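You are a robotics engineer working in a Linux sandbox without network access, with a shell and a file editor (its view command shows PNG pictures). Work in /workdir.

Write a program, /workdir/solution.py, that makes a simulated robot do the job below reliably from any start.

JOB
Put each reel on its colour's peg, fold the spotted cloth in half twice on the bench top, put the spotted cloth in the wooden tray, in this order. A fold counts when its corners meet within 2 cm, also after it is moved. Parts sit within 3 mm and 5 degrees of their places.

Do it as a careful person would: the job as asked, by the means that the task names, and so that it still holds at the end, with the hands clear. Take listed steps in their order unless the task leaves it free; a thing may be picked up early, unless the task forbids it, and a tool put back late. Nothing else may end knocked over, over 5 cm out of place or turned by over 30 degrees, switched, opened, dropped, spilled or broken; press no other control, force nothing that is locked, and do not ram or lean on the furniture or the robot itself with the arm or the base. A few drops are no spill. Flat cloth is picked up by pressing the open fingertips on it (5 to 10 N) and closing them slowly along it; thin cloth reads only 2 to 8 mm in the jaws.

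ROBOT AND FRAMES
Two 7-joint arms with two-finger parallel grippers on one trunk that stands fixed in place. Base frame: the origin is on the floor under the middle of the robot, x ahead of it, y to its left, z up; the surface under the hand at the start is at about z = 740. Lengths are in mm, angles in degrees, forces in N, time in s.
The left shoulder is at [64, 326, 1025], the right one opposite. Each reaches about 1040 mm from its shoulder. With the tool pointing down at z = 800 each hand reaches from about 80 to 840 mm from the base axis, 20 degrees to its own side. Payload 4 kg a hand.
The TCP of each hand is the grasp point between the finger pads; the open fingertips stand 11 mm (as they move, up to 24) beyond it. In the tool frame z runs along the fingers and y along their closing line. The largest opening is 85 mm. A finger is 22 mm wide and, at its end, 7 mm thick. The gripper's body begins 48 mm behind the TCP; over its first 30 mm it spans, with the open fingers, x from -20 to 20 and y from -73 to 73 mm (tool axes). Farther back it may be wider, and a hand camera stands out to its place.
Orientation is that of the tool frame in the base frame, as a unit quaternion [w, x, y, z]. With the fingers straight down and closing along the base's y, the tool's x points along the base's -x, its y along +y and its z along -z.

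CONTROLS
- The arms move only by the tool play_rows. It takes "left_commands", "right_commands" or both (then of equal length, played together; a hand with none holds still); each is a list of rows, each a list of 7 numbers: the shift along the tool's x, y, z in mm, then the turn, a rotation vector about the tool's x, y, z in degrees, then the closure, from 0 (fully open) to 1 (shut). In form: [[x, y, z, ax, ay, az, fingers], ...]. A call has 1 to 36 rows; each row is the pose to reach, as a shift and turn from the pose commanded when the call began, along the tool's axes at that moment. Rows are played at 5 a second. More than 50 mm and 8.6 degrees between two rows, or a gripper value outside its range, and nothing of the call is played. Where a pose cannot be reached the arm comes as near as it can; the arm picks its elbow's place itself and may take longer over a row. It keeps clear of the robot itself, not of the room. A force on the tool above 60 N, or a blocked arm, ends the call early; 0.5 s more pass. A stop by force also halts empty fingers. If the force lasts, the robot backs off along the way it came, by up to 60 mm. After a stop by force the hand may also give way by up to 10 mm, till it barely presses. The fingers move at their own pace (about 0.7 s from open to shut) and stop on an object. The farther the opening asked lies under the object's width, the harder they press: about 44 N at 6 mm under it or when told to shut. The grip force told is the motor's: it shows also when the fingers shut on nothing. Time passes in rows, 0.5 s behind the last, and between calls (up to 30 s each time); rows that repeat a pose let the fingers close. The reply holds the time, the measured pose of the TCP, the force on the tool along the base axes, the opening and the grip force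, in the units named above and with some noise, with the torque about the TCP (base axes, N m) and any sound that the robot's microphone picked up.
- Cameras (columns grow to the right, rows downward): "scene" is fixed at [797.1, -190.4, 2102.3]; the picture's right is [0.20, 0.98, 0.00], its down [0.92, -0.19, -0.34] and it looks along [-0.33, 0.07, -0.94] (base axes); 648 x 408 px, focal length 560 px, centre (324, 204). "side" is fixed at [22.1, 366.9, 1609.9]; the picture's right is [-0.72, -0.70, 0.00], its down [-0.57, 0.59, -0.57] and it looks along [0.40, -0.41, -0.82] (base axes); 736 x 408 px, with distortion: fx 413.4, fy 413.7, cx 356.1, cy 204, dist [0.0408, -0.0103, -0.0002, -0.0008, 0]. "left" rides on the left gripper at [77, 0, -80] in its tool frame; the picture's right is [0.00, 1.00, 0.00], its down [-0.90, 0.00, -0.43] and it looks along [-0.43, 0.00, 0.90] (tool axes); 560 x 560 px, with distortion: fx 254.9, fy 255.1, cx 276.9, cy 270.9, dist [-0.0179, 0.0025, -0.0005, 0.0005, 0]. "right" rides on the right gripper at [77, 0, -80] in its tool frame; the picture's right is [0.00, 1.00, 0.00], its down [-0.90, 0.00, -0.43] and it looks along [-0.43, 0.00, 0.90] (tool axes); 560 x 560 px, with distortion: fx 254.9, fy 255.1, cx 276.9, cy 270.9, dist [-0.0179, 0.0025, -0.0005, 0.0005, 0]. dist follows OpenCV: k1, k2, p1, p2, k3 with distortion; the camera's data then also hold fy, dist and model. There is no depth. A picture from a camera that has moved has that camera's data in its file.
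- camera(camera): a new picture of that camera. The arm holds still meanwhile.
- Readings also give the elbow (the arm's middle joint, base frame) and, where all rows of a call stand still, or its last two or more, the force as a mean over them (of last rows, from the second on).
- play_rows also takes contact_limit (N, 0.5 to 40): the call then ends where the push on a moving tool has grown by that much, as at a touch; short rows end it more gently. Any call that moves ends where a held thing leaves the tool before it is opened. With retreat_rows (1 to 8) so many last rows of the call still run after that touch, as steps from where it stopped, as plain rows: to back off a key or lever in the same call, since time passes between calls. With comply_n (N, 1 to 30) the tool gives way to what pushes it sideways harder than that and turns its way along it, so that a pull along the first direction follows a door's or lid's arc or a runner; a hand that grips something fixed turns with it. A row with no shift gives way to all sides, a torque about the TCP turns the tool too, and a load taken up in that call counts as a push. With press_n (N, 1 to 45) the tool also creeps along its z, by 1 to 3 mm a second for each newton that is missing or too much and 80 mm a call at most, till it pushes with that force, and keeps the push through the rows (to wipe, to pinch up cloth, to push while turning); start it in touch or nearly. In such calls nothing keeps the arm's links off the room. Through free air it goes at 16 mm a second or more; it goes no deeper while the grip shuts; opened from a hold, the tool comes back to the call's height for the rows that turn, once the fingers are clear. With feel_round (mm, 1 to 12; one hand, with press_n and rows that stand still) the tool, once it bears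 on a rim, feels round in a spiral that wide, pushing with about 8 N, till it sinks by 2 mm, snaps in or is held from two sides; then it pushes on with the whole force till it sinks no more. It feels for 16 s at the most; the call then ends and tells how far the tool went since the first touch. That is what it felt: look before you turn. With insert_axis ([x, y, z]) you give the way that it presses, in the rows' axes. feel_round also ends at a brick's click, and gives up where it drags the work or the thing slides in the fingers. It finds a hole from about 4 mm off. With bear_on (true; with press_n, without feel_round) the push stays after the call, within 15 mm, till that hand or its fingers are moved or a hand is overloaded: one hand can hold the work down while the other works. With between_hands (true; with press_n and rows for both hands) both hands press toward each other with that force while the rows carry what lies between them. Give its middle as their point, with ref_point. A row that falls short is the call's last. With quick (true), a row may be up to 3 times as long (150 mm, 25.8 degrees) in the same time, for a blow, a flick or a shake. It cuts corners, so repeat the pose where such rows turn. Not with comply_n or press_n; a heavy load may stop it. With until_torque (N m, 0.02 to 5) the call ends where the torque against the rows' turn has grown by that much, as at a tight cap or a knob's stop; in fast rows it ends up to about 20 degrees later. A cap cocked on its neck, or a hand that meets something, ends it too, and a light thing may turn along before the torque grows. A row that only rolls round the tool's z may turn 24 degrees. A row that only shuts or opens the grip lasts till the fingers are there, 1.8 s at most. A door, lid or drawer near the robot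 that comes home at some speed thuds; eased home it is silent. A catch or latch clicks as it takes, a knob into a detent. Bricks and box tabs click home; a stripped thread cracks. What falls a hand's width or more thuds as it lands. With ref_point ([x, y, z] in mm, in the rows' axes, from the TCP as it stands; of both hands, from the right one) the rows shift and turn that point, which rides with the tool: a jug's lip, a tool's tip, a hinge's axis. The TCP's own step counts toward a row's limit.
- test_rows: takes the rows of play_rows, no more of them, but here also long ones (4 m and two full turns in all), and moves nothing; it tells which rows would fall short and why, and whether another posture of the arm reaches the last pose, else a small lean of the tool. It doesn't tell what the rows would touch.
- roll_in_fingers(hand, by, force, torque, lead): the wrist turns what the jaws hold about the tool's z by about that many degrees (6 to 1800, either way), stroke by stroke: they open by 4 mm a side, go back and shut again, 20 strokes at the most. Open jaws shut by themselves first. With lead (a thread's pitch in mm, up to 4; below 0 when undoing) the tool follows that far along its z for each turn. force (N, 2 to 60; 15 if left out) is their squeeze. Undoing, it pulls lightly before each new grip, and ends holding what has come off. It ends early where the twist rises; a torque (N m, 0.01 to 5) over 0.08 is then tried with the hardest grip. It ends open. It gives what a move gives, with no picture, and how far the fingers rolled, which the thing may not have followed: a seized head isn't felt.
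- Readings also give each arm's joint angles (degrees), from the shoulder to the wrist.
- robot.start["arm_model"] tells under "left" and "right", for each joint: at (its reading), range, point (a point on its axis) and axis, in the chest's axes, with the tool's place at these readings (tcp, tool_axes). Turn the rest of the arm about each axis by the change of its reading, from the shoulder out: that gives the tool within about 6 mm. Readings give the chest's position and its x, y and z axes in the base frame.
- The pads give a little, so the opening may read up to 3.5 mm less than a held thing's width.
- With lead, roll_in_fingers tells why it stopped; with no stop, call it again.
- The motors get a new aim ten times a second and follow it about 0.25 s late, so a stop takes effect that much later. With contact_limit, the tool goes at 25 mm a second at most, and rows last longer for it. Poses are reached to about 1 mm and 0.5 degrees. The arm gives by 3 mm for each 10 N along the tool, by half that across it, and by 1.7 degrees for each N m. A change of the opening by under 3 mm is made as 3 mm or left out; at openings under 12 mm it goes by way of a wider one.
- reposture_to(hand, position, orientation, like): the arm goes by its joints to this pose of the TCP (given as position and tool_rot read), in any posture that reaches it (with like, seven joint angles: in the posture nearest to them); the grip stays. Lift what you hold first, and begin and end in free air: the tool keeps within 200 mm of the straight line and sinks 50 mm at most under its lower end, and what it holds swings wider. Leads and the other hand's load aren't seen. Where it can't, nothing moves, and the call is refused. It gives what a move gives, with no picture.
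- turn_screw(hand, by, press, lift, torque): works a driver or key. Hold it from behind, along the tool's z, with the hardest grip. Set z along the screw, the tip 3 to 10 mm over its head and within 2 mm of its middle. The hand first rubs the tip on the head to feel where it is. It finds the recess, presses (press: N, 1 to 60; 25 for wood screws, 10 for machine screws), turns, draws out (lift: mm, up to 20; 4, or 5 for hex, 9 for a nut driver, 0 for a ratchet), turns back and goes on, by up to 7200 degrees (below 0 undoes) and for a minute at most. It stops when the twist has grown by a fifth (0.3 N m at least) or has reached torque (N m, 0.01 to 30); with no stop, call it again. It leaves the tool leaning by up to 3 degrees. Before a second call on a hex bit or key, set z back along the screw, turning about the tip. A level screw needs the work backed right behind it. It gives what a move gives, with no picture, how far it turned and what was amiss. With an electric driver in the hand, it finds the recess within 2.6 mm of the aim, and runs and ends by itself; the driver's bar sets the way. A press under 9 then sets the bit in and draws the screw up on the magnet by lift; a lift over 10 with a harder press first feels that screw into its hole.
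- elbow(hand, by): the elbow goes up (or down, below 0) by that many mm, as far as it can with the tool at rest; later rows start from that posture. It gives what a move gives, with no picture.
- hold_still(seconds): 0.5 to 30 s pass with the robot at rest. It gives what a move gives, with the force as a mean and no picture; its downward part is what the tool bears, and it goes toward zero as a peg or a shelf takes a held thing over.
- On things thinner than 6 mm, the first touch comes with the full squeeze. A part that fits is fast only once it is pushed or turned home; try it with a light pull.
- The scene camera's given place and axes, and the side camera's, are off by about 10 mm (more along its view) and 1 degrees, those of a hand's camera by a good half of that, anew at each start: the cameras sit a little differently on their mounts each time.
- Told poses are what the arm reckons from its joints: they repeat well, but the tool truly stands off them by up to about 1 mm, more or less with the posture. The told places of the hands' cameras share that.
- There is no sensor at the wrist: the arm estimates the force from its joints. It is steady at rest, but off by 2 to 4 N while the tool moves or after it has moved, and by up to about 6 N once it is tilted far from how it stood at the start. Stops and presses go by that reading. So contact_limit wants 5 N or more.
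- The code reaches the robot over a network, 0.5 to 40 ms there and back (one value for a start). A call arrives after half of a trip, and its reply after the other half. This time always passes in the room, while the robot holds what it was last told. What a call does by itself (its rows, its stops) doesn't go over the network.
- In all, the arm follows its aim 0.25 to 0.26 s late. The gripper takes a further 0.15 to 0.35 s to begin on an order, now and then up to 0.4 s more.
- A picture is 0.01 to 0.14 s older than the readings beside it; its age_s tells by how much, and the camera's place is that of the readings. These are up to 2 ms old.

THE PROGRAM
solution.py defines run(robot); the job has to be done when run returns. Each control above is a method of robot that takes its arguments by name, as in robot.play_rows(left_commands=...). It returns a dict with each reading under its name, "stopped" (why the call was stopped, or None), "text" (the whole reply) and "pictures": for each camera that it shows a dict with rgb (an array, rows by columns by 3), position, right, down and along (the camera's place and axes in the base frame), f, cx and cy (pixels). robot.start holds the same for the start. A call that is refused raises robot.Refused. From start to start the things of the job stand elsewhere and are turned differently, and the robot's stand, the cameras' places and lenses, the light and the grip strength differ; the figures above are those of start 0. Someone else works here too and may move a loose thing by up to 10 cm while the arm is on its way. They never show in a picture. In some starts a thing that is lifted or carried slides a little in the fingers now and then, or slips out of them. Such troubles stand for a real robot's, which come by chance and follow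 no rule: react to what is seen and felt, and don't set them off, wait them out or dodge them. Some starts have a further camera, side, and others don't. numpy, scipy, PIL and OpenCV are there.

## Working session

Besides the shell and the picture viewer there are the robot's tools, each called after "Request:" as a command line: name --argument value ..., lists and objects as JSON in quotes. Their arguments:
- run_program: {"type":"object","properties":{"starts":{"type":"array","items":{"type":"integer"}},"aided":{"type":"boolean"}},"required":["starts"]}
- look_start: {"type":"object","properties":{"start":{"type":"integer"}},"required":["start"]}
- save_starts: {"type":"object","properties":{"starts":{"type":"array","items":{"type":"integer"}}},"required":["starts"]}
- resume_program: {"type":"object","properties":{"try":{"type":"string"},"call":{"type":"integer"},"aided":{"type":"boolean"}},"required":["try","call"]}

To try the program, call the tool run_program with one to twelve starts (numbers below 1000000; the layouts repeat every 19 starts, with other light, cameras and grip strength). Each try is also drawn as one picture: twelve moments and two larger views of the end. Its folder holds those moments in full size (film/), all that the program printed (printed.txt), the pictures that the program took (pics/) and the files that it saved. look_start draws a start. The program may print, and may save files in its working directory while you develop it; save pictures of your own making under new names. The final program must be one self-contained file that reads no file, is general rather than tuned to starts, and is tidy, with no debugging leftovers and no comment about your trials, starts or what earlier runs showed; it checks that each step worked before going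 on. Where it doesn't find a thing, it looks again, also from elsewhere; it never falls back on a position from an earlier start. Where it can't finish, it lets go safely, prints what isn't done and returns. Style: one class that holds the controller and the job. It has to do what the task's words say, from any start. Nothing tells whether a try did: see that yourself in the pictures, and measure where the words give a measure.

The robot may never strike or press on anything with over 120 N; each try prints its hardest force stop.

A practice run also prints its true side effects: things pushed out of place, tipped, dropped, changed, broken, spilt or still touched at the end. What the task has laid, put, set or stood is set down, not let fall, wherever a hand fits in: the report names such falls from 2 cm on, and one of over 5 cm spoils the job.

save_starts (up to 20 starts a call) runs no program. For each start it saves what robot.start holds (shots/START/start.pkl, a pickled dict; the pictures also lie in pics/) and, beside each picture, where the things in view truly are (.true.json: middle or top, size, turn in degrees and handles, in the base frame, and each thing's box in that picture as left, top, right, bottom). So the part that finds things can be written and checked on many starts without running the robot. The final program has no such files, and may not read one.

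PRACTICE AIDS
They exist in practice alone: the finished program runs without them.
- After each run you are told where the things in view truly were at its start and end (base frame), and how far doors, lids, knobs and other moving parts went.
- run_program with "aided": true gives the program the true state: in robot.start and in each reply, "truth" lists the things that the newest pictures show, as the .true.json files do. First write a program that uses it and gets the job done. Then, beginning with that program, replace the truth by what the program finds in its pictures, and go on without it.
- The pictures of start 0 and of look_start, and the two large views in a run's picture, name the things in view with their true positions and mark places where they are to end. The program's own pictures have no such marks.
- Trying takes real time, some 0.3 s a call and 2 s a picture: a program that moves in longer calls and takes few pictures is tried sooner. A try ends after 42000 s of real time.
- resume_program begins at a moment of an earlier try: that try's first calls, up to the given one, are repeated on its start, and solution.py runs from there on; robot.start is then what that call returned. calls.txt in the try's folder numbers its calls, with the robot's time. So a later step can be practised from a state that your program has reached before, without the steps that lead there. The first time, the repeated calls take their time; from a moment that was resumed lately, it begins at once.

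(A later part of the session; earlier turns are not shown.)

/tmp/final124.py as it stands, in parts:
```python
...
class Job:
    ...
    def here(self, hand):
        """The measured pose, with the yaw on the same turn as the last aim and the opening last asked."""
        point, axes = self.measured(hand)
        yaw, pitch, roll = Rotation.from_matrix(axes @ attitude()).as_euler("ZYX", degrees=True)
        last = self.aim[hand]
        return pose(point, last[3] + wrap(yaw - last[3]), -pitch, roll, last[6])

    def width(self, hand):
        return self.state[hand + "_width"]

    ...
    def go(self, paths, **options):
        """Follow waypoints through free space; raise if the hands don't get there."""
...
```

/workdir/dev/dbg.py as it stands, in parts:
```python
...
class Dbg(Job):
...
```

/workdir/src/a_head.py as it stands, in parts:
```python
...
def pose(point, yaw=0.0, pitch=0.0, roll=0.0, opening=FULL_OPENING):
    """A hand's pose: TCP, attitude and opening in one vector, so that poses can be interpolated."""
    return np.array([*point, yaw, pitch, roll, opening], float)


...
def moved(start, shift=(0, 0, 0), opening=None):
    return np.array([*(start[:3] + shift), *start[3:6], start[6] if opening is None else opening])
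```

```bash
cd /workdir; sed -n 74,100p runs/124_start178/calls.txt | awk '{printf "%s:%s:%s ", $1,$2,substr($4,1,1)}'; echo; sed -n 100,330p runs/124_start156/calls.txt | awk '{printf "%s:%s:%s ", $1,$2,substr($4,1,1)}' | cut -c1-2600
```

```text
74:81.5:p 75:81.5:c 76:81.6:t 77:85.1:p 78:85.1:c 79:90.1:t 80:91.2:p 81:92.3:p 82:92.4:c 83:93.6:p 84:95.8:p 85:96.7:p 86:97.6:p 87:97.6:t 88:99.2:p 89:99.2:c 90:99.2:t 91:102.7:p 92:102.8:c 93:102.8:t 94:106.3:p 95:106.3:c 96:110.4:t 97:113.7:p 98:114.8:p 99:114.8:c 100:116.0:p 
100:137.1:p 101:138.6:p 102:139.3:p 103:139.4:t 104:140.9:p 105:140.9:c 106:141.0:t 107:144.5:p 108:144.6:c 109:144.6:t 110:148.1:p 111:148.2:c 112:149.8:t 113:151.0:p 114:151.0:c 115:151.0:t 116:154.6:p 117:154.6:c 118:154.7:t 119:158.2:p 120:158.2:c 121:162.2:t 122:165.4:p 123:166.5:p 124:166.6:c 125:167.8:p 126:170.0:p 127:171.4:p 128:171.5:t 129:171.6:t 130:173.2:p 131:174.1:p 132:174.1:t 133:177.7:p 134:177.7:c 135:177.8:t 136:181.3:p 137:181.3:c 138:181.4:t 139:184.9:p 140:184.9:c 141:189.6:t 142:192.9:p 143:194.0:p 144:194.1:c 145:195.3:p 146:197.5:p 147:198.4:p 148:198.5:t 149:201.2:p 150:202.2:p 151:207.2:p 152:208.6:p 153:209.7:p 154:209.8:t 155:210.5:p 156:212.3:p 157:213.4:p 158:213.4:c 159:214.6:p 160:216.8:p 161:217.8:p 162:217.8:t 163:219.2:p 164:219.9:p 165:220.0:t 166:223.5:p 167:223.6:c 168:223.6:t 169:227.1:p 170:227.2:c 171:227.2:t 172:230.8:p 173:230.8:c 174:233.2:t 175:236.7:p 176:237.8:p 177:237.8:c 178:239.1:p 179:241.3:p 180:242.2:p 181:242.2:t 182:245.2:p 183:246.2:p 184:248.7:p 185:249.5:p 186:250.4:p 187:254.0:p 188:255.3:p 189:256.4:p 190:256.5:t 191:256.5:t 192:257.3:p 193:260.6:p 194:261.7:p 195:261.8:c 196:263.4:p 197:265.7:p 198:266.6:p 199:266.7:t 200:270.4:p 201:272.8:p 202:274.1:p 203:275.2:p 204:275.3:t 205:276.0:p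 206:280.5:p 207:281.7:p 208:281.7:c 209:282.9:p 210:285.1:p 211:286.1:p 212:286.1:t 213:286.2:t 214:290.5:p 215:293.2:p 216:294.5:p 217:295.9:p 218:297.3:p 219:297.3:t 220:301.7:p 221:301.7:c 222:301.8:t 223:305.3:p 224:305.3:c 225:305.4:t 226:308.9:p 227:308.9:c 228:311.3:t 229:312.4:p 230:312.4:c 231:312.5:t 232:316.0:p 233:316.1:c 234:316.1:t 235:319.6:p 236:319.7:c 237:322.2:t 238:325.5:p 239:326.6:p 240:326.7:c 241:327.9:p 242:330.1:p 243:331.6:p 244:331.6:t 245:334.8:p 246:335.7:p 247:338.3:p 248:339.0:p 249:340.0:p 250:343.6:p 251:345.0:p 252:346.3:p 253:347.0:p 254:347.1:t 255:350.6:p 256:350.6:c 257:350.7:t 258:354.2:p 259:354.3:c 260:354.3:t 261:357.9:p 262:357.9:c 263:359.7:t 264:362.9:p 265:364.0:p 266:364.0:c 267:365.2:p 268:367.5:p 269:368.4:p 270:368.4:t 271:372.2:p 272:373.2:p 273:377.9:p 274:379.3:p 275:380.4:p 276:380.4:t 277:384.0:p 278:384.0:c 279:384.1:t 280:387.6:p 281:387.6:c 282:387.7:t 283:391.2:p 284:391.2:c 285:392.5:t 286:394.4:p 287:394.5:c 288:394.5:t 289:398.0:p 290:398.1:c 291:398.1:t 292:401.7:p 293:401.7:c 294:402.2:t 295:405.1:p 296:405.2:c 297:405.2:t 298:408.7:p 299:408.8:c 300:408.8:t 301:412.4:p 302:412.4:c 303:413.5:t 304:415.5:p 305:415.5:c 306:415.6:t 307:419.1:p 308:419.1:c 309:419.2:t 310:422.7:p 311:422.7:c 312:424.0:t 313:425.7:p 314:425.8:c 315:425.8:t 316:429.
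```

```bash
cd /workdir; ls; cat src/f_reels.py
```

```text
__pycache__
dev
exp
final.py
mk.sh
pics
runs
shots
solution.py
src
start0
view

    # ------------------------------------------------------------------ the reels

    def seat(self, colour):
        """The middle of a reel that sits on its peg."""
        return self.stand.place + self.stand.turn.apply([(COLOURS.index(colour) - 2) * PEG_PITCH, 0, REEL_LENGTH / 2])

    def views_around(self, point, height):
        return self.look_down("left", point, height, (270, 180, 90), 14)

    def locate_stand(self):
        for offset in ((-30, 300), (0, 450), (150, 300), (-150, 300), (0, -400)):
            middle = self.cloth_middle + [*offset, 0]
            self.stand = self.find_stand(self.look_down("left", middle, 330, (240, 120), 5), middle)
            if self.stand:
                return
        raise self.Trouble("the reel stand is nowhere to be seen")

    def is_seated(self, colour, views):
        shape = reel_shape(colour)
        reel = self.fit(shape[shape[:, 2] > 5], views, self.seat(colour), self.stand.turn, [1, 1, 0.5, 0, 0, 0], 4)
        return reel.fit > 0.4 and np.linalg.norm(reel.place - self.seat(colour)) < 5

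    def survey_stand(self):
        """Note the stand's pose and which reels sit on their pegs. Gives the views."""
        views = self.views_around(self.stand.place + 55 * Y, 250)
        self.seated = [colour for colour in COLOURS if self.is_seated(colour, views)]
        if not self.seated:
            self.stand = self.find_stand(views, self.stand.place) or self.stand
        empty = [colour for colour in COLOURS if colour not in self.seated]
        if len(empty) > 2:
            self.stand = self.fit(stand_shape(empty), views, self.stand.place, self.stand.turn, [2, 2, 2, 4, 1, 1], 16)
        return views

    def survey_reels(self):
        """Note where the reels are that don't sit on their pegs."""
        views = [self.without_stand(view) for view in self.survey_stand()]
        self.reels = {colour: self.find_reel(colour, views, self.stand.place + 70 * Y, 260)
                      for colour in COLOURS if colour not in self.seated}

    def clearance(self, target, ignored=None):
        """How far the gripper at a pose keeps from the bench, the board, the pegs and the reels."""
        points = target[:3] + hand_surface(target[6]) @ attitude(*target[3:6]).T
        local = self.stand.turn.inv().apply(points - self.stand.place)
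        over_board = np.all(np.abs(points[:, :2] - self.stand.place[:2] - [0, 40]) < [145, 90], axis=1)
        gaps = [4 + points[:, 2] - np.where(over_board, BOARD_Z, BENCH_Z),
                np.linalg.norm((np.abs(local - [0, 0, -7]) - [120, 20, 7]).clip(0), axis=1)]
        bodies = [(reel.place, reel.turn, REEL_RADIUS) for c, reel in self.reels.items() if reel and c != ignored]
        bodies += [(self.seat(c), self.stand.turn, REEL_RADIUS if c in self.seated else 4) for c in COLOURS]
        for place, turn, radius in bodies:
            local = turn.inv().apply(points - place)
            gaps.append(np.hypot((np.linalg.norm(local[:, :2], axis=1) - radius).clip(0),
                                 (np.abs(local[:, 2]) - REEL_LENGTH / 2).clip(0)))
        return min(gap.min() for gap in gaps)

    def comfortable(self, hand, target):
        """Whether the arm is neither cramped nor stretched at a pose and above it."""
        lengths = [np.linalg.norm(self.stretch(hand, moved(target, Z * z))) for z in (0, 90)]
        return 268 < min(lengths) and max(lengths) < 720

    def best_pose(self, choices, ignored=None):
        """Of (pose, drawback) pairs, the left hand's reachable pose with the best clearance less drawback."""
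        rated = []
        for target, drawback in choices:
            room = self.comfortable("left", target) and self.clearance(target, ignored)
            if room > 1:
                rated.append((drawback - min(room, 12), target))
        for _, target in sorted(rated, key=lambda pair: pair[0])[:8]:
            if self.can_reach({"left": [moved(target, Z * 90), target]}):
                return target
        raise self.Trouble("no room for the hand")

    def grip_for(self, colour):
        """A standing reel is taken by its top, a lying one aslant so that it can be turned upright."""
        reel = self.reels[colour]
        axis = reel.turn.apply(Z)
        if abs(axis[2]) > 0.75:
            yaws = range(-20, 300, 10) if axis[2] > 0.99 else (bearing(axis) + np.array([70, 90, 270, 290])) % 360
            choices = [(pose(reel.place + 16 * axis, yaw, pitch, opening=46), abs(yaw - 180) / 60 + abs(pitch) / 4)
                       for yaw in yaws for pitch in (0, -12, 12, -24, 24)]
        else:
            yaws = (bearing(axis) + np.array([0, 180]) + 40) % 360 - 40
            choices = [(corner_pose(reel.place - depth * Z - 6 * np.sign(pitch) * heading(yaw), yaw, pitch, 44),
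                        drawback + 2 * (11 - depth))
                       for yaw in yaws for pitch, drawback in ((32, 0), (-50, 2), (24, 4), (-42, 6))
                       for depth in (11, 4)]
        return self.best_pose(choices, colour)

    def hover(self, target):
        """Take the left hand above a pose, at a height that clears the reels."""
        self.rise("left")
        self.go({"left": pose(at_height(target, CARRY_Z), *target[3:])})

    def reach_for(self, colour):
        """Go above a reel and give its grip. If a close look doesn't find it there, look for it from all sides."""
        for _ in range(2):
            grip, reel = self.grip_for(colour), self.reels[colour]
            self.hover(moved(grip, opening=FULL_OPENING))
            view = self.without_stand(self.look_from("left", moved(grip, Z * 48, FULL_OPENING)))
            again = self.fit(reel_shape(colour), [view], reel.place, reel.turn, [2, 2, 0, 0, 0, 0], 8)
            if again.fit > 0.3 and np.linalg.norm(again.place - reel.place) < 4:
                return grip
            self.note("again", colour)
            views = [self.without_stand(view) for view in self.views_around(reel.place, 210)]
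            self.reels[colour] = self.find_reel(colour, views, reel.place, 150)
            if not self.reels[colour]:
                break
        raise self.Trouble(f"the {colour} reel is not where it was seen")

    def descend(self, grip):
        """Lower the left hand gently to a grip; raise if it meets something on the way."""
        self.go({"left": moved(grip, Z * 42)}, settle=2)
        if self.play({"left": grip}, step=6, contact_limit=10):
            raise self.Trouble("the hand met something on its way down")

    def pick(self, colour):
        """Grip a reel, and note its place and axis in the tool's frame."""
        grip = self.reach_for(colour)
        reel = self.reels[colour]
        self.descend(grip)
        self.go({"left": moved(grip, opening=SIDE_GRIP)}, settle=1)
        if not self.holds_reel():
            raise self.Trouble(f"the {colour} reel was missed")
        tcp, axes = self.measured("left")
        self.held = (reel.place - tcp) @ axes * [1, 0, 1], unit(reel.turn.apply(Z) @ axes * [1, 0, 1])

    def holds_reel(self):
        return self.aim["left"][6] < 30 and self.width("left") < 33 and self.state["left_grip_force"] > 6

    def upright_pose(self, middle, yaw, opening):
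        """The hand's pose that holds the reel upright with its middle at a point."""
        offset, axis = self.held
        pitch = np.clip(wrap(np.degrees(np.arctan2(axis[0], axis[2])), 180), -54, 34)
        return pose(middle - attitude(yaw, pitch) @ offset, yaw, pitch, opening=opening)

    def carry_reel(self, colour, *goals):
        """Carry the held reel to some poses, clear of the bench's edge and no higher than its way asks."""
        start = self.here("left")
        inward = self.bench_edge() + 55 - start[0]
        ends = [start, moved(start, X * inward), goals[0]] if inward > 5 else [start, goals[0]]
        for height in np.linspace(start[2] + 12, max(start[2] + 12, CARRY_Z), 10):
            way = [pose(at_height(end, height), *end[3:]) for end in ends]
            points = np.linspace(way[:-1], way[1:], 20).reshape(-1, len(start))
            if all(self.clearance(moved(point, Z * -16), colour) > 9 for point in points):
                break
        self.note("carry", height)
        stop = self.play({"left": [*way, *goals]}, step=25, settle=1)
        if not self.holds_reel():
            raise self.Trouble(f"the {colour} reel slipped out of the fingers")
        if stop:
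            raise self.Trouble(f"the {colour} reel was stopped on its way ({stop})")

    def release(self, opening=44):
        start = self.here("left")
        self.go({"left": moved(start, opening=opening)}, settle=1)
        self.go({"left": moved(start, Z * 45, opening)}, step=15)

    def free_places(self, colour, z):
        """Places on the bench, beyond the board, that the hand reaches and no other reel is near."""
        others = [reel.place for c, reel in self.reels.items() if reel and c != colour]
        places = [at_height(self.stand.place + [x, y, 0], z) for x, y in product(range(-90, 151, 60), (165, 215))]
        return [place for place in places if self.comfortable("left", pose(place + 16 * Z))
                and all(np.linalg.norm(other - place) > 62 for other in others)]

    def stand_up(self, colour):
        """Stand the held reel on a free place of the bench."""
        here, z = self.here("left"), BENCH_Z + REEL_LENGTH / 2
        choices = [(self.upright_pose(place, yaw, 44), np.linalg.norm(place - here[:3]) / 200 + abs(yaw - here[3]) / 60)
                   for place in self.free_places(colour, z) for yaw in range(-20, 300, 20)]
        target = moved(self.best_pose(choices, colour), opening=SIDE_GRIP)
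        self.carry_reel(colour, moved(target, Z * 16))
        self.play({"left": moved(target, Z * -8)}, step=2, contact_limit=6)
        tcp, axes = self.measured("left")
        self.release()
        self.reels[colour] = Part(at_height(tcp + axes @ self.held[0], z), Rotation.identity(), 0, 0)

    def lay_clear(self, colour):
        """Take a lying reel by its ends, and lay it down where the fingers have room at its sides."""
        reel = self.reels[colour]
        yaws = (bearing(reel.turn.apply(Z)) + np.array([90, 270]) + 40) % 360 - 40
        grip = self.best_pose([(tip_pose(reel.place - 5 * Z, yaw, opening=54), 0) for yaw in yaws], colour)
        choices = [(tip_pose(place - 5 * Z, 180, opening=54), np.linalg.norm(place - reel.place) / 200)
                   for place in self.free_places(colour, BENCH_Z + REEL_RADIUS) if place[1] > self.stand.place[1] + 200]
        target = moved(self.best_pose(choices, colour), opening=END_GRIP)
        self.hover(grip)
        self.descend(grip)
        self.go({"left": moved(grip, opening=END_GRIP)}, settle=1)
        self.hover(target)
        self.go({"left": moved(target, Z * 16)})
        self.play({"left": moved(target, Z * -6)}, step=2, contact_limit=6)
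        self.release(54)

    def set_on_peg(self, colour):
        """Lower the held reel onto its peg. Where it meets the peg's tip, lift it and try a little to the side."""
        row = bearing(self.stand.turn.apply(X))
        choices = [(self.upright_pose(self.seat(colour), (row + yaw + 40) % 360 - 40, 40), abs(yaw - 180) / 60)
                   for yaw in (0, 20, 140, 160, 180, 200, 220)]
        target = moved(self.best_pose(choices, colour), opening=SIDE_GRIP)
        over = moved(target, Z * (PEG_LENGTH + 20))
        self.carry_reel(colour, moved(over, Y * np.copysign(48, self.here("left")[1] - over[1])), over)
        self.note("carried", colour, self.held)
        for shift in PEG_SEARCH:
            trial = moved(target, (shift.real, shift.imag, 0))
            self.go({"left": pose(at_height(trial, self.here("left")[2]), *trial[3:])}, settle=1)
            stop = self.play({"left": moved(trial, Z * -7)}, step=2.5, contact_limit=6)
            self.note("felt", colour, target, stop)
            if not stop or not self.holds_reel():
                break
            if self.here("left")[2] < target[2] + PEG_LENGTH / 2:
                self.note("inserted", colour, (PEG_SEARCH.index(shift), self.here("left")[:3] - target[:3]))
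                self.stand = self.stand._replace(place=self.stand.place + 0.7 * flat(self.here("left") - target))
                self.release(40)
                self.seated.append(colour)
                del self.reels[colour]
                return
            self.go({"left": moved(self.here("left"), Z * 4)})
        raise self.Trouble(f"the {colour} reel does not go onto its peg")

    def put_reel(self, colour):
        try:
            self.pick(colour)
            if abs(self.reels[colour].turn.apply(Z)[2]) > 0.99:
                self.set_on_peg(colour)
            else:
                self.stand_up(colour)
        except self.Trouble:
            if self.holds_reel():
                self.stand_up(colour)
            raise
        finally:
            if self.holds_reel():
                self.set_down()

    def right_stand(self):
        """Take a stand that lies on its side by its middle peg, and turn it up onto the place where its base was."""
        axis = self.stand.turn.apply(Z)
        peg, base = self.stand.place + 18 * axis, self.stand.place - 14 * axis
        yaw = (bearing(axis) + 220) % 360 - 40
        grip = corner_pose(peg - 8 * Z - 3 * heading(yaw), yaw, 34, opening=22)
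        self.hover(grip)
        self.descend(grip)
        self.go({"left": moved(grip, opening=0)}, settle=1)
        tcp, axes = self.measured("left")
        way = []
        for angle in np.radians(np.linspace(0, 88, 9)):
            height = BOARD_Z + 10 + 20 * np.cos(angle) + 32 * np.sin(angle)
            point = at_height(peg + (base - peg) * np.sin(angle), height)
            pitch = grip[4] - np.degrees(angle)
            way.append(pose(point - attitude(yaw, pitch) @ ((peg - tcp) @ axes), yaw, pitch, opening=0))
        self.go({"left": way}, step=6, turn=5)
        self.play({"left": moved(way[-1], Z * -14)}, step=2, contact_limit=6)
        self.release(22)

    def nudge_stand(self):
        """Push a stand that rides on a rail of its frame toward its low side, so that it drops in."""
        row, axis = self.stand.turn.apply([X, Z])
        push = across(row) * np.sign(across(row) @ axis)
        start = tip_pose(at_height(self.stand.place - 38 * push, BOARD_Z + 9), bearing(push) % 360, opening=70)
        self.hover(start)
        self.descend(start)
        self.play({"left": moved(start, 17 * push)}, step=2, contact_limit=10)
        self.go({"left": moved(start, Z * 60)}, step=15)

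    def square_stand(self):
        """Grip the base of a stand that lies level on the rails of its frame, and feel round till it drops in."""
        grip = tip_pose(at_height(self.stand.place, BOARD_Z + 12), 180, opening=58)
        self.hover(grip)
        self.descend(grip)
        self.go({"left": moved(grip, opening=33)}, least=4, settle=2)
        self.play({"left": self.here("left")}, least=4, press_n=8, feel_round=6)
        self.release(58)

    def draw_cloth_clear(self):
        """Slide the cloth along its diagonal, away from the stand."""
        corner = min(self.cloth.corners, key=lambda corner: np.linalg.norm(corner - self.stand.place))
        way = unit(self.cloth_middle - corner)
        start = tip_pose(at_height(self.cloth_middle + 130 * way, BENCH_Z), bearing(way), opening=60)
        self.park("left")
        self.go({"right": moved(start, Z * 120)})
        self.touch_down({"right": start})
        self.play({"right": moved(self.here("right"), 48 * way)}, step=4, press_n=7)
        self.go({"right": moved(self.here("right"), Z * 100)}, step=20)
        self.park("right")

    def seat_stand(self):
        """A stand that is out of its frame is put back, once the cloth is out from under it."""
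        for attempt in range(5):
            self.survey_stand()
            lean = np.degrees(np.arccos(self.stand.turn.apply(Z)[2]))
            self.note("lean", lean)
            if lean < 4 and (attempt == 0 or self.stand.place[2] < DISC_Z + 2.5):
                return
            try:
                if attempt == 0:
                    self.draw_cloth_clear()
                elif lean > 45:
                    self.right_stand()
                elif lean > 4:
                    self.nudge_stand()
                else:
                    self.square_stand()
            except self.Trouble as trouble:
                print(f"Trying again: {trouble}.")

    def put_reels(self):
        """Go round the loose reels till all are seated. One that stays lying is moved to a better place."""
        turns = dict.fromkeys(COLOURS, 0)
        for _ in range(14):
            try:
                self.survey_reels()
                if not self.reels:
                    return
                found = [colour for colour, reel in self.reels.items() if reel] or self.search_reels()
                for colour in sorted(found, key=lambda colour: (turns[colour], self.reels[colour].place[1])):
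                    turns[colour] += 1
                    if turns[colour] % 3 == 0 and abs(self.reels[colour].turn.apply(Z)[2]) < 0.3:
                        self.lay_clear(colour)
                    else:
                        self.put_reel(colour)
            except self.Trouble as trouble:
                print(f"Trying again: {trouble}.")
        raise self.Trouble("not all reels are on their pegs")

    def search_reels(self):
        """Look farther afield for reels that were not seen around the stand. Gives the colours found."""
        for offset in ((0, 220), (0, -150), (220, 50), (-100, 50), (0, -350)):
            middle = self.stand.place + [*offset, 0]
            views = [self.without_stand(view) for view in self.views_around(middle, 230)]
            self.reels = {colour: self.find_reel(colour, views, middle, 200) for colour in self.reels}
            if any(self.reels.values()):
                return [colour for colour, reel in self.reels.items() if reel]
        raise self.Trouble(f"the {' and '.join(self.reels)} reel is nowhere to be seen")
```

```bash
cd /workdir; cat src/a_head.py src/b_motion.py src/h_main.py
```

```text
"""Put the reels on their pegs, fold the spotted cloth twice and lay it in the tray."""
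from collections import namedtuple
from itertools import combinations, product

import cv2
import numpy as np
from scipy import ndimage
from scipy.optimize import least_squares
from scipy.sparse.csgraph import connected_components
from scipy.spatial import cKDTree
from scipy.spatial.transform import Rotation

X, Y, Z = np.eye(3)
HANDS = ("left", "right")
SIDE = {"left": 1, "right": -1}
FULL_OPENING = 85.0
FINGER_REACH = ([0, 20, 30, 40, 50, 60, 70, 85], [24, 23.6, 23, 22.1, 20.7, 18.9, 16.4, 11])
FINGER_WIDTH = 22.0
WRIST_BEHIND_TCP = 310.0
CAMERA_IN_TOOL = np.array([77.0, 0.0, -80.0])
EASY_POSTURE = [0, 10, 0, 105, 0, 65, 90]
BENCH_Z = 740.0
CLOTH_Z = BENCH_Z + 1.5
LAYER_Z = (CLOTH_Z, CLOTH_Z + 2.5, CLOTH_Z + 7.0)
COLOURS = ("red", "yellow", "blue", "green", "black")
DARK = len(COLOURS)
REEL_RADIUS, REEL_LENGTH = 14.5, 40.0
# Openings that hold a reel lightly, by its sides and by its ends; a hard squeeze would shoot a slipping one away.
SIDE_GRIP, END_GRIP = 27.3, 38.0
PEG_PITCH, PEG_LENGTH = 49.2, 30.0
# A spiral of level shifts, as complex numbers, by which a reel feels for its peg.
PEG_SEARCH = [0.68 * np.sqrt(k) * np.exp(2.4j * k) for k in range(32)]
DISC_Z = BENCH_Z + 23.3
BOARD_Z = BENCH_Z + 9.0
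TRAY_SIZE, TRAY_Z, TRAY_FLOOR_Z = (255.0, 225.0), BENCH_Z + 25.0, BENCH_Z + 5.0
CARRY_Z = BENCH_Z + 112.0
# Yaw, pitch, height and offset from the cloth's middle of the views that calibrate a hand's camera.
CLOTH_VIEWS = ((10, 10, 270, 150, 110), (30, -7, 400, 0, 0), (80, -28, 300, 20, -80), (100, -7, 200, -100, 120),
               (140, 10, 290, 0, 0), (190, -7, 200, 100, 120), (240, -7, 320, -90, -90))

# The fingertips' way, level and in height, that lays the hanging cloth down folded once.
FIRST_LAY = ((0, 15, 138, 178, 295), (181, 174, 154, 134, 10))
# How the middle line is pinched: the grips' distance from the hems and toward the top layer, and the opening.
RIDGE_INSET, RIDGE_ASIDE, RIDGE_OPENING = 17.0, 1.0, 38.0
# Where the once folded cloth, the strip, is pressed to slide it, from the held end of its crease.
STRIP_PRESS = np.array([215.0, -85.0, 3.0])
# The raised hem's height, the attitude of the hand that clamps it, and the way of its lower finger under the hem.
TENT_HEIGHT = 95.0
CLAMP_ATTITUDE, CLAMP_OPENING = (-104, -22, 50), 54.0
CLAMP_WAY = ((-51, -80, 42), (-54, -52, 12), (-9, -52, 12), (-12, -104, 12))
# Where the corners of the raised hem usually lie, from the held end of the crease.
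TENT_CORNER = np.array([-57.0, -127.0, 0.0])
# From the clamp's fingertips: the other hand along the hem, and the cloth's corner along the strip and the hem.
HEM_SPAN, HEM_BACK, CLAMPED_CORNER = 122.0, 15.0, np.array([-40.0, -41.0, 0.0])
# The left hand's pitch and roll and the clamp's pitch with the hem low, half way up and high.
HEM_ANGLES = ((-10, -25, -66), (-48, -58, -80), (5, 8, 10))
# Where the clamped corner is laid, from the upper one of the lower hem's corners, so that all four lie closest.
CORNER_GOAL = np.array([2.5, -8.5, 0.0])
# Letting the hem go: its slope in the jaws, their opening, and the clamp's way back and up.
RELEASE = (72, 22, 30, 20)
# Ways of the clamp's fingertips, ahead and in height, with the cloth's slope in the jaws:
# they lift the strip, lay its lower half down, and bring the hem back onto that.
HEM_LIFT = ((0, 110, 45), (30, 210, 60), (30, 290, 70))
SECOND_DRAG = ((15, 275, 70), (110, 245, 70), (175, 195, 70), (240, 130, 70))
SECOND_LAY = ((85, 108, 62), (35, 68, 55), (10, 35, 52), (0, 14, 52))
# Estimated gaps between the corners of a fold above this are beyond what the cameras could get wrong.
WORST_GAP = 35.0
# The least opening of jaws that hold two layers, and the range for four.
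TWO_LAYERS, FOUR_LAYERS = 1.5, (2.0, 5.6)
# Half the length and width of the twice folded cloth, the packet.
PACKET_HALF = (75.0, 90.0)
# How far the rounded creases stay behind the cloth's centre, and the last one's angle to the cloth's edge.
TIP_ROUNDING, CREASE_SKEW = (5.0, 1.5), 2.0
# The pinch at the packet's folded tip: the inner finger's distance from it, the opening, and how high it is raised.
TIP_DEPTH, TIP_OPENING, TIP_HEIGHT = 36.0, 42.0, 66.0
# The clamp on the packet's last crease: attitude with that crease ahead, opening, roll in the tray,
# and the way of its lower finger, outward and up from the crease.
NOSE_ATTITUDE, NOSE_OPENING, NOSE_ROLL = np.array([-76, -22, -50]), 66.0, -35.0
NOSE_WAY = ((90, 90), (35, 0), (-32, 0))
# The clamp's place from the tray's middle, inward and to the left of that.
NOSE_IN_TRAY = (20.0, -12.0)
# The clamp's height over the bench at so many millimetres before its place in the tray.
OVER_RIM = ((0, 50, 110, 200, 260), (17, 36, 48, 48, 22))

Part = namedtuple("Part", "place turn score fit")
Cloth = namedtuple("Cloth", "spots outline corners")
# The top layer's spots, where the creases meet, the last crease's outward normal, the top layer's corner.
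Packet = namedtuple("Packet", "spots tip ahead corner")


def attitude(yaw=0.0, pitch=0.0, roll=0.0):
    """Tool axes. All zero: fingers down, closing along y; pitch leans the fingers away from the camera."""
    turn = Rotation.from_euler("ZYX", [yaw, -pitch, roll], degrees=True)
    return turn.as_matrix() @ np.diag([-1.0, 1.0, -1.0])


def heading(degrees):
    return np.array([np.cos(np.radians(degrees)), np.sin(np.radians(degrees)), 0.0])


def bearing(vector):
    return np.degrees(np.arctan2(vector[1], vector[0]))


def unit(vector):
    return vector / np.linalg.norm(vector, axis=-1, keepdims=True)


def wrap(angle, period=360.0):
    return (angle + period / 2) % period - period / 2


def pose(point, yaw=0.0, pitch=0.0, roll=0.0, opening=FULL_OPENING):
    """A hand's pose: TCP, attitude and opening in one vector, so that poses can be interpolated."""
    return np.array([*point, yaw, pitch, roll, opening], float)


def tip_pose(point, yaw=0.0, pitch=0.0, roll=0.0, opening=FULL_OPENING):
    """The pose that puts the middle between the fingertips at a point."""
    along = attitude(yaw, pitch, roll)[:, 2]
    return pose(point - along * np.interp(opening, *FINGER_REACH), yaw, pitch, roll, opening)


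def corner_pose(point, yaw, pitch, opening=0.0):
    """The pose that puts the lowest edge of the leaning fingertips at a point."""
    edge = attitude(yaw, pitch)[:, 0] * FINGER_WIDTH / 2 * np.clip(pitch / 12, -1, 1)
    return tip_pose(point - edge, yaw, pitch, opening=opening)


def clamp_pose(point, angles=CLAMP_ATTITUDE, opening=CLAMP_OPENING):
    """The pose of a rolled hand that puts the tip of its lower finger at a point."""
    closing = attitude(*angles)[:, 1]
    return tip_pose(point + closing * np.sign(closing[2]) * opening / 2, *angles, opening)


def moved(start, shift=(0, 0, 0), opening=None):
    return np.array([*(start[:3] + shift), *start[3:6], start[6] if opening is None else opening])


class Job:
    """Controller and job."""

    class Trouble(Exception):
        """A step could not be done."""

    def __init__(self, robot):
        self.robot = robot
        self.state = robot.start
        chest = np.array(robot.start["chest position"])
        axes = np.array(robot.start["chest axes"])
        self.shoulder = {h: chest + np.array(robot.start["arm_model"][h]["point"][1]) @ axes for h in HANDS}
        self.aim = {h: pose(self.state[h + "_position"]) for h in HANDS}
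        self.mount = {h: np.zeros(6) for h in HANDS}
        self.cloth = self.cloth_middle = self.stand = self.tray = self.held = None
        self.reels, self.seated = {}, []

    # ------------------------------------------------------------------ moving

    def measured(self, hand):
        w, x, y, z = self.state[hand + "_tool_rot"]
        return np.array(self.state[hand + "_position"]), Rotation.from_quat([x, y, z, w]).as_matrix()

    def here(self, hand):
        """The measured pose, with the yaw on the same turn as the last aim and the opening last asked."""
        point, axes = self.measured(hand)
        yaw, pitch, roll = Rotation.from_matrix(axes @ attitude()).as_euler("ZYX", degrees=True)
        last = self.aim[hand]
        return pose(point, last[3] + wrap(yaw - last[3]), -pitch, roll, last[6])

    def width(self, hand):
        return self.state[hand + "_width"]

    def shortfall(self, hand):
        """How far, in mm or degrees, the hand is from its last aim."""
        return np.abs(self.here(hand) - self.aim[hand]).max()

    def rows(self, hand, poses):
        point, axes = self.measured(hand)
        return [[*map(float, (p[:3] - point) @ axes),
                 *map(float, Rotation.from_matrix(axes.T @ attitude(*p[3:6])).as_rotvec(degrees=True)),
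                 float(np.clip(1 - p[6] / FULL_OPENING, 0, 1))] for p in poses]

    def sample(self, paths, step, turn, least):
        """Cut the hands' waypoints into rows that keep in step with each other."""
        knots = np.stack([[self.here(h), *np.atleast_2d(path)] for h, path in paths.items()], axis=1)
        rows = []
        for a, b in zip(knots, knots[1:]):
            count = max(np.linalg.norm((b - a)[:, :3], axis=1).max() / step,
                        np.linalg.norm((b - a)[:, 3:6], axis=1).max() / turn, least)
            rows.extend(np.linspace(a, b, int(np.ceil(count)) + 1)[1:])
        return np.array(rows)

    def play(self, paths, step=40.0, turn=7.0, least=1, settle=0, **options):
        """Follow waypoints. Gives the reason of an early end, or None."""
        rows = self.sample(paths, step, turn, least)
        rows = np.concatenate([rows, rows[-1:].repeat(settle, axis=0)])
        while len(rows):
            turned = np.abs(rows[:, :, 3] - [self.here(h)[3] for h in paths]).max(axis=1)
            count = min(36, np.argmax(turned > 160) or len(rows))
            batch, rows = rows[:count], rows[count:]
            commands = {h + "_commands": self.rows(h, batch[:, i]) for i, h in enumerate(paths)}
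            self.state = self.robot.play_rows(**commands, **options)
            for i, hand in enumerate(paths):
                self.aim[hand] = batch[-1, i]
            if self.state["stopped"]:
                return self.state["stopped"]
            if "out of reach" in self.state["text"] and max(map(self.shortfall, paths)) > 4:
                return "out of reach"
        return None

    def go(self, paths, **options):
        """Follow waypoints through free space; raise if the hands don't get there."""
        stop = self.play(paths, **options)
        for _ in range(2):
            if stop and "left the tool" in stop:
                stop = self.play({h: np.atleast_2d(p)[-1] for h, p in paths.items()}, **options)
        if stop:
            raise self.Trouble(f"a move ended early ({stop})")

    def rise(self, hand):
        start = self.here(hand)
        if start[2] < CARRY_Z - 5:
            self.go({hand: moved(start, Z * (CARRY_Z - start[2]))})

    def can_reach(self, paths, step=150.0, turn=45.0):
        rows = self.sample(paths, step, turn, 1)
        if len(rows) > 36:
            rows = rows[np.linspace(0, len(rows) - 1, 36).round().astype(int)]
        reply = self.robot.test_rows(**{h + "_commands": self.rows(h, rows[:, i]) for i, h in enumerate(paths)})
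        return "fall short" not in reply["text"]

    def stretch(self, hand, target):
        """The vector from the shoulder to the wrist at a pose."""
        return target[:3] - attitude(*target[3:6])[:, 2] * WRIST_BEHIND_TCP - self.shoulder[hand]

    def within_reach(self, hand, target):
        """The pose, shifted level so that the arm is neither stretched nor cramped."""
        arm = self.stretch(hand, target)
        level = np.linalg.norm(arm[:2])
        limit = np.sqrt(max(690.0 ** 2 - arm[2] ** 2, 0))
        return moved(target, np.append(arm[:2], 0) * (np.clip(level, 290, limit) / level - 1))

    def unwind(self, hand):
        """Bring an arm into a posture with room in all joints. With the elbow over the shoulder, it swings least."""
        home = pose(self.shoulder[hand] + [350, 0, -25], SIDE[hand] * 90)
        self.rise(hand)
        self.play({hand: home})
        self.robot.elbow(hand=hand, by=300)
        x, y, z, w = map(float, Rotation.from_matrix(attitude(*home[3:6])).as_quat())
        self.state = self.robot.reposture_to(hand=hand, position=[float(v) for v in home[:3]],
                                             orientation=[w, x, y, z], like=EASY_POSTURE)
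        self.aim[hand] = home

    def travel(self, hand, target):
        """Take an empty hand to a pose high over the bench, without winding its arm up."""
        self.rise(hand)
        if not self.can_reach({hand: target}):
            self.unwind(hand)
        self.go({hand: target}, settle=2)
        swing, tilt, *_, wrist, _ = self.state[hand + "_joint angles"]
        if wrist < 0 or tilt < 0 and abs(swing) > 40:
            self.unwind(hand)
            self.go({hand: target}, settle=2)

    def viewpoint(self, hand, point, height, yaw=0.0, pitch=-7.0):
        """A reachable pose from which the camera, at about that height, has a point of the bench well in view."""
        camera = at_height(point, BENCH_Z + height) - heading(yaw) * height * np.tan(np.radians(pitch + 7))
        return self.within_reach(hand, pose(camera - attitude(yaw, pitch) @ CAMERA_IN_TOOL, yaw, pitch))


    # ------------------------------------------------------------------ the whole job

    def fold_cloth(self):
        for _ in range(4):
            try:
                self.unwind("left")
                self.park("left")
                self.pinch_middle_line()
                return self.fold_again(self.fold_once())
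            except self.Trouble as trouble:
                print(f"Trying again: {trouble}.")
                self.set_down()
        raise self.Trouble("the cloth could not be folded")

    def place_reels(self):
        self.study_cloth()
        self.locate_stand()
        self.seat_stand()
        self.put_reels()

    def work(self):
        steps = [("the reels on their pegs", self.place_reels), ("the cloth folded twice", self.fold_cloth),
                 ("the cloth in the tray", self.lay_in_tray)]
        try:
            while steps:
                steps[0][1]()
                del steps[0]
        except (self.Trouble, self.robot.Refused) as trouble:
            self.set_down()
            print(f"Stopped: {trouble}. Not done: {', '.join(name for name, _ in steps)}.")
        else:
            print("Done.")


def run(robot):
    Job(robot).work()
```

```bash
cd /workdir; grep -n "def set_down" -A22 src/*.py; cat dev/x_sq.py; cat mk.sh; ls runs | tail -14; sed -n 78,95p runs/124_start178/calls.txt; cat runs/124_start178/printed.txt
```

```text
src/g_cloth.py:75:    def set_down(self):
src/g_cloth.py-76-        """Lower whatever the hands hold, open them and take them up."""
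src/g_cloth.py-77-        shut = [hand for hand in HANDS if self.aim[hand][6] < 30 and self.width(hand) > 0.35]
src/g_cloth.py-78-        if shut:
src/g_cloth.py-79-            drop = min(self.here(hand)[2] for hand in shut) - BENCH_Z - 45
src/g_cloth.py-80-            self.play({hand: moved(self.here(hand), -Z * max(drop, 0)) for hand in shut}, step=10, contact_limit=10)
src/g_cloth.py-81-            self.play({hand: moved(self.here(hand), opening=self.width(hand) + 20) for hand in shut}, settle=1)
src/g_cloth.py-82-        for hand in HANDS:
src/g_cloth.py-83-            here = self.here(hand)
src/g_cloth.py-84-            if here[2] < CARRY_Z or hand in shut:
src/g_cloth.py-85-                back = moved(here, -40 * attitude(*here[3:6])[:, 2])
src/g_cloth.py-86-                self.play({hand: [back, self.within_reach(hand, moved(back, Z * 80))]}, step=15)
src/g_cloth.py-87-
src/g_cloth.py-88-    # ------------------------------------------------------------------ the first fold
src/g_cloth.py-89-
src/g_cloth.py-90-    def carry_ridge(self, way, half, **options):
src/g_cloth.py-91-        """Carry the cloth's middle line, held at both ends, through (middle, yaw) pairs."""
src/g_cloth.py-92-        self.go({hand: [self.leaning(hand, point - SIDE[hand] * half * heading(yaw), yaw) for point, yaw in way]
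src/g_cloth.py-93-                 for hand in HANDS}, **options)
src/g_cloth.py-94-        self.note("ridge")
src/g_cloth.py-95-        self.check_hold(HANDS)
src/g_cloth.py-96-
src/g_cloth.py-97-    def pinch_middle_line(self):
import time
def run(robot):
    s = Dbg(robot); s.aim['left'] = pose([0,0,0], 180, opening=44); g = s.here('left'); print(g)
    s.go({'left': moved(g, opening=OPEN)}, settle=1); print(s.width('left'), s.state['left_grip_force'])
    a = s.here('left'); s.rise('left')
    stop = s.play({'left': [pose([533, 110, 852], 160, a[4], 0, OPEN)]}, settle=1)
    print(stop, s.here('left'), s.width('left'), s.state['left_grip_force'])
    for k in range(6):
        r = robot.camera(camera='scene')
        print([(t['centre'], t.get('tilt')) for t in r.get('truth') or [] if 'black' in t['name']], end=' ')
        time.sleep(0.25)
#!/bin/bash
# usage: mk.sh experiment [extra python]
cd /workdir; cat src/*.py dev/dbg.py dev/lib.py dev/$1.py > solution.py; echo "$2" >> solution.py; python3 -m py_compile solution.py
123_start167
123_start170
124_start154
124_start155
124_start156
124_start158
124_start160
124_start163
124_start168
124_start172
124_start178
124_start183
124_start185
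124_start188
78 85.1 s camera
79 90.1 s test_rows
80 91.2 s play_rows
81 92.3 s play_rows
82 92.4 s camera
83 93.6 s play_rows
84 95.8 s play_rows
85 96.7 s play_rows
86 97.6 s play_rows
87 97.6 s test_rows
88 99.2 s play_rows
89 99.2 s camera
90 99.2 s test_rows
91 102.7 s play_rows
92 102.8 s camera
93 102.8 s test_rows
94 106.3 s play_rows
95 106.3 s camera
Trying again: the black reel was missed.
Trying again: the yellow reel was missed.
Trying again: the blue reel was missed.
Trying again: the green reel was missed.
Trying again: the red reel was missed.
Trying again: the black reel was missed.
Trying again: the red reel was missed.
Trying again: the yellow reel was missed.
Trying again: the green reel was missed.
Trying again: the blue reel was missed.
Trying again: the yellow reel was missed.
Trying again: the black reel was missed.
Trying again: the green reel was missed.
Trying again: the yellow reel was missed.
Stopped: not all reels are on their pegs. Not done: the reels on their pegs, the cloth folded twice, the cloth in the tray.
```

```bash
cd /workdir; cat > dev/x_sq2.py <<'EOF'
def run(robot):
    s = Dbg(robot); s.aim['left'] = pose([0,0,0], 180, opening=46); g = s.here('left'); print(g, s.width('left'))
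    s.go({'left': moved(g, opening=27.3)}, settle=1); print(s.state['clock'], s.width('left'), s.state['left_grip_force'])
    for k in range(4):
        s.state = robot.hold_still(seconds=0.5); print(s.state['clock'], s.width('left'), s.state['left_grip_force'])
    for o in (24, 21, 0):
        s.go({'left': moved(g, opening=o)}, settle=3); print(o, s.state['clock'], s.width('left'), s.state['left_grip_force'])
    print(s.state['text'])
EOF
./mk.sh x_sq2 ""
```

```text
(no output)
```

Request:
resume_program --try "124_start178" --call 84 --aided true

```text
start 178: the program ran to its end; ended at 110 s after 8 calls; force stops 0; side effects: reel black is still touched; picture: runs/125_start178/film.png
truly, at the start (base frame, mm): red waxed thread reel middle [440.0, 265.0, 754.0], turned -6.0 degrees; yellow waxed thread reel middle [528.0, 189.0, 769.0], turned -165.0 degrees; blue waxed thread reel middle [279.0, 239.0, 760.0], turned 156.0 degrees; green waxed thread reel middle [381.0, 263.0, 754.0], turned 176.0 degrees; black waxed thread reel middle [426.0, 162.0, 769.0], turned 82.0 degrees; spotted cloth middle [489.0, -204.0, 744.0], its own corners [[398.0, 21.0, 741.0], [292.0, -326.0, 742.0], [571.0, -411.0, 746.0], [681.0, -77.0, 742.0]], 100% lying open; bench top top [635.0, -205.0, 740.0], turned -90.0 degrees; sewing tray top [470.0, -455.0, 745.0], turned -87.0 degrees; reel board middle [435.0, 150.0, 747.0], turned -90.0 degrees; reel stand middle [435.0, 110.0, 771.0], turned -90.0 degrees; wooden tray middle [470.0, -455.0, 752.0], turned -87.0 degrees
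truly, at the end (base frame, mm): red waxed thread reel middle [440.0, 265.0, 754.0], turned -6.0 degrees; yellow waxed thread reel middle [528.0, 189.0, 769.0], turned -165.0 degrees; blue waxed thread reel middle [279.0, 239.0, 760.0], turned 156.0 degrees; green waxed thread reel middle [381.0, 263.0, 754.0], turned 176.0 degrees; black waxed thread reel middle [426.0, 162.0, 769.0], turned 82.0 degrees; spotted cloth middle [489.0, -204.0, 744.0], its own corners [[398.0, 21.0, 741.0], [292.0, -326.0, 742.0], [571.0, -411.0, 746.0], [681.0, -77.0, 742.0]], 100% lying open; bench top top [635.0, -205.0, 740.0], turned -90.0 degrees; sewing tray top [470.0, -455.0, 745.0], turned -87.0 degrees; reel board middle [435.0, 150.0, 747.0], turned -90.0 degrees; reel stand middle [435.0, 110.0, 771.0], turned -90.0 degrees; wooden tray middle [470.0, -455.0, 752.0], turned -87.0 degrees; teal t-shirt middle [629.0, -696.0, 772.0], its own corners (two of the hem, then the upper outer ends) [[541.0, -704.0, 742.0], [614.0, -691.0, 741.0], [674.0, -794.0, 741.0], [570.0, -620.0, 741.0]], the middle of its top edge [716.0, -719.0, 742.0], 21% lying open
[425.8 162.7 785.3 100.2  -0.    0.   46. ] 46.2
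101.5 29.2 3.6
102.5 29.2 4.0
103.5 29.2 3.7
104.5 29.2 4.1
105.6 29.2 3.8
24 107.1 29.2 20.2
21 108.4 29.2 20.3
0 109.7 29.2 20.8
clock: 109.7
left_position: [425.8, 162.9, 785.2]
left_tool_rot: [0.0, 0.767, -0.641, 0.0]
left_force: [2.4, 1.8, -1.3]
left_mean force: [2.33, 1.56, -1.06]
left_ft_torque: [-0.28, 0.27, 0.03]
left_width: 29.2
left_grip_force: 20.8
left_joint angles: [27.8, 35.5, 4.8, 114.5, -5.6, 30.1, 60.8]
left_elbow: [278.9, 221.0, 1367.1]
right_position: [400.4, -614.3, 988.8]
right_tool_rot: [-0.001, 0.708, 0.706, 0.001]
right_force: [0.5, -1.6, -3.1]
right_mean force: [0.41, -1.64, -3.07]
right_ft_torque: [0.35, 0.02, -0.07]
right_width: 85.1
right_grip_force: 0.0
right_joint angles: [-20.7, 22.3, 27.7, 91.6, -10.9, 68.9, 140.5]
right_elbow: [209.9, -393.1, 1412.9]
left joints allow a turn about the tool's z of: [180.0, -290.0]
chest position: [0.1, 0.2, 1024.8]
chest axes: [[1.0, 0.0, 0.0], [0.0, 1.0, 0.0], [0.0, 0.0, 1.0]]
```

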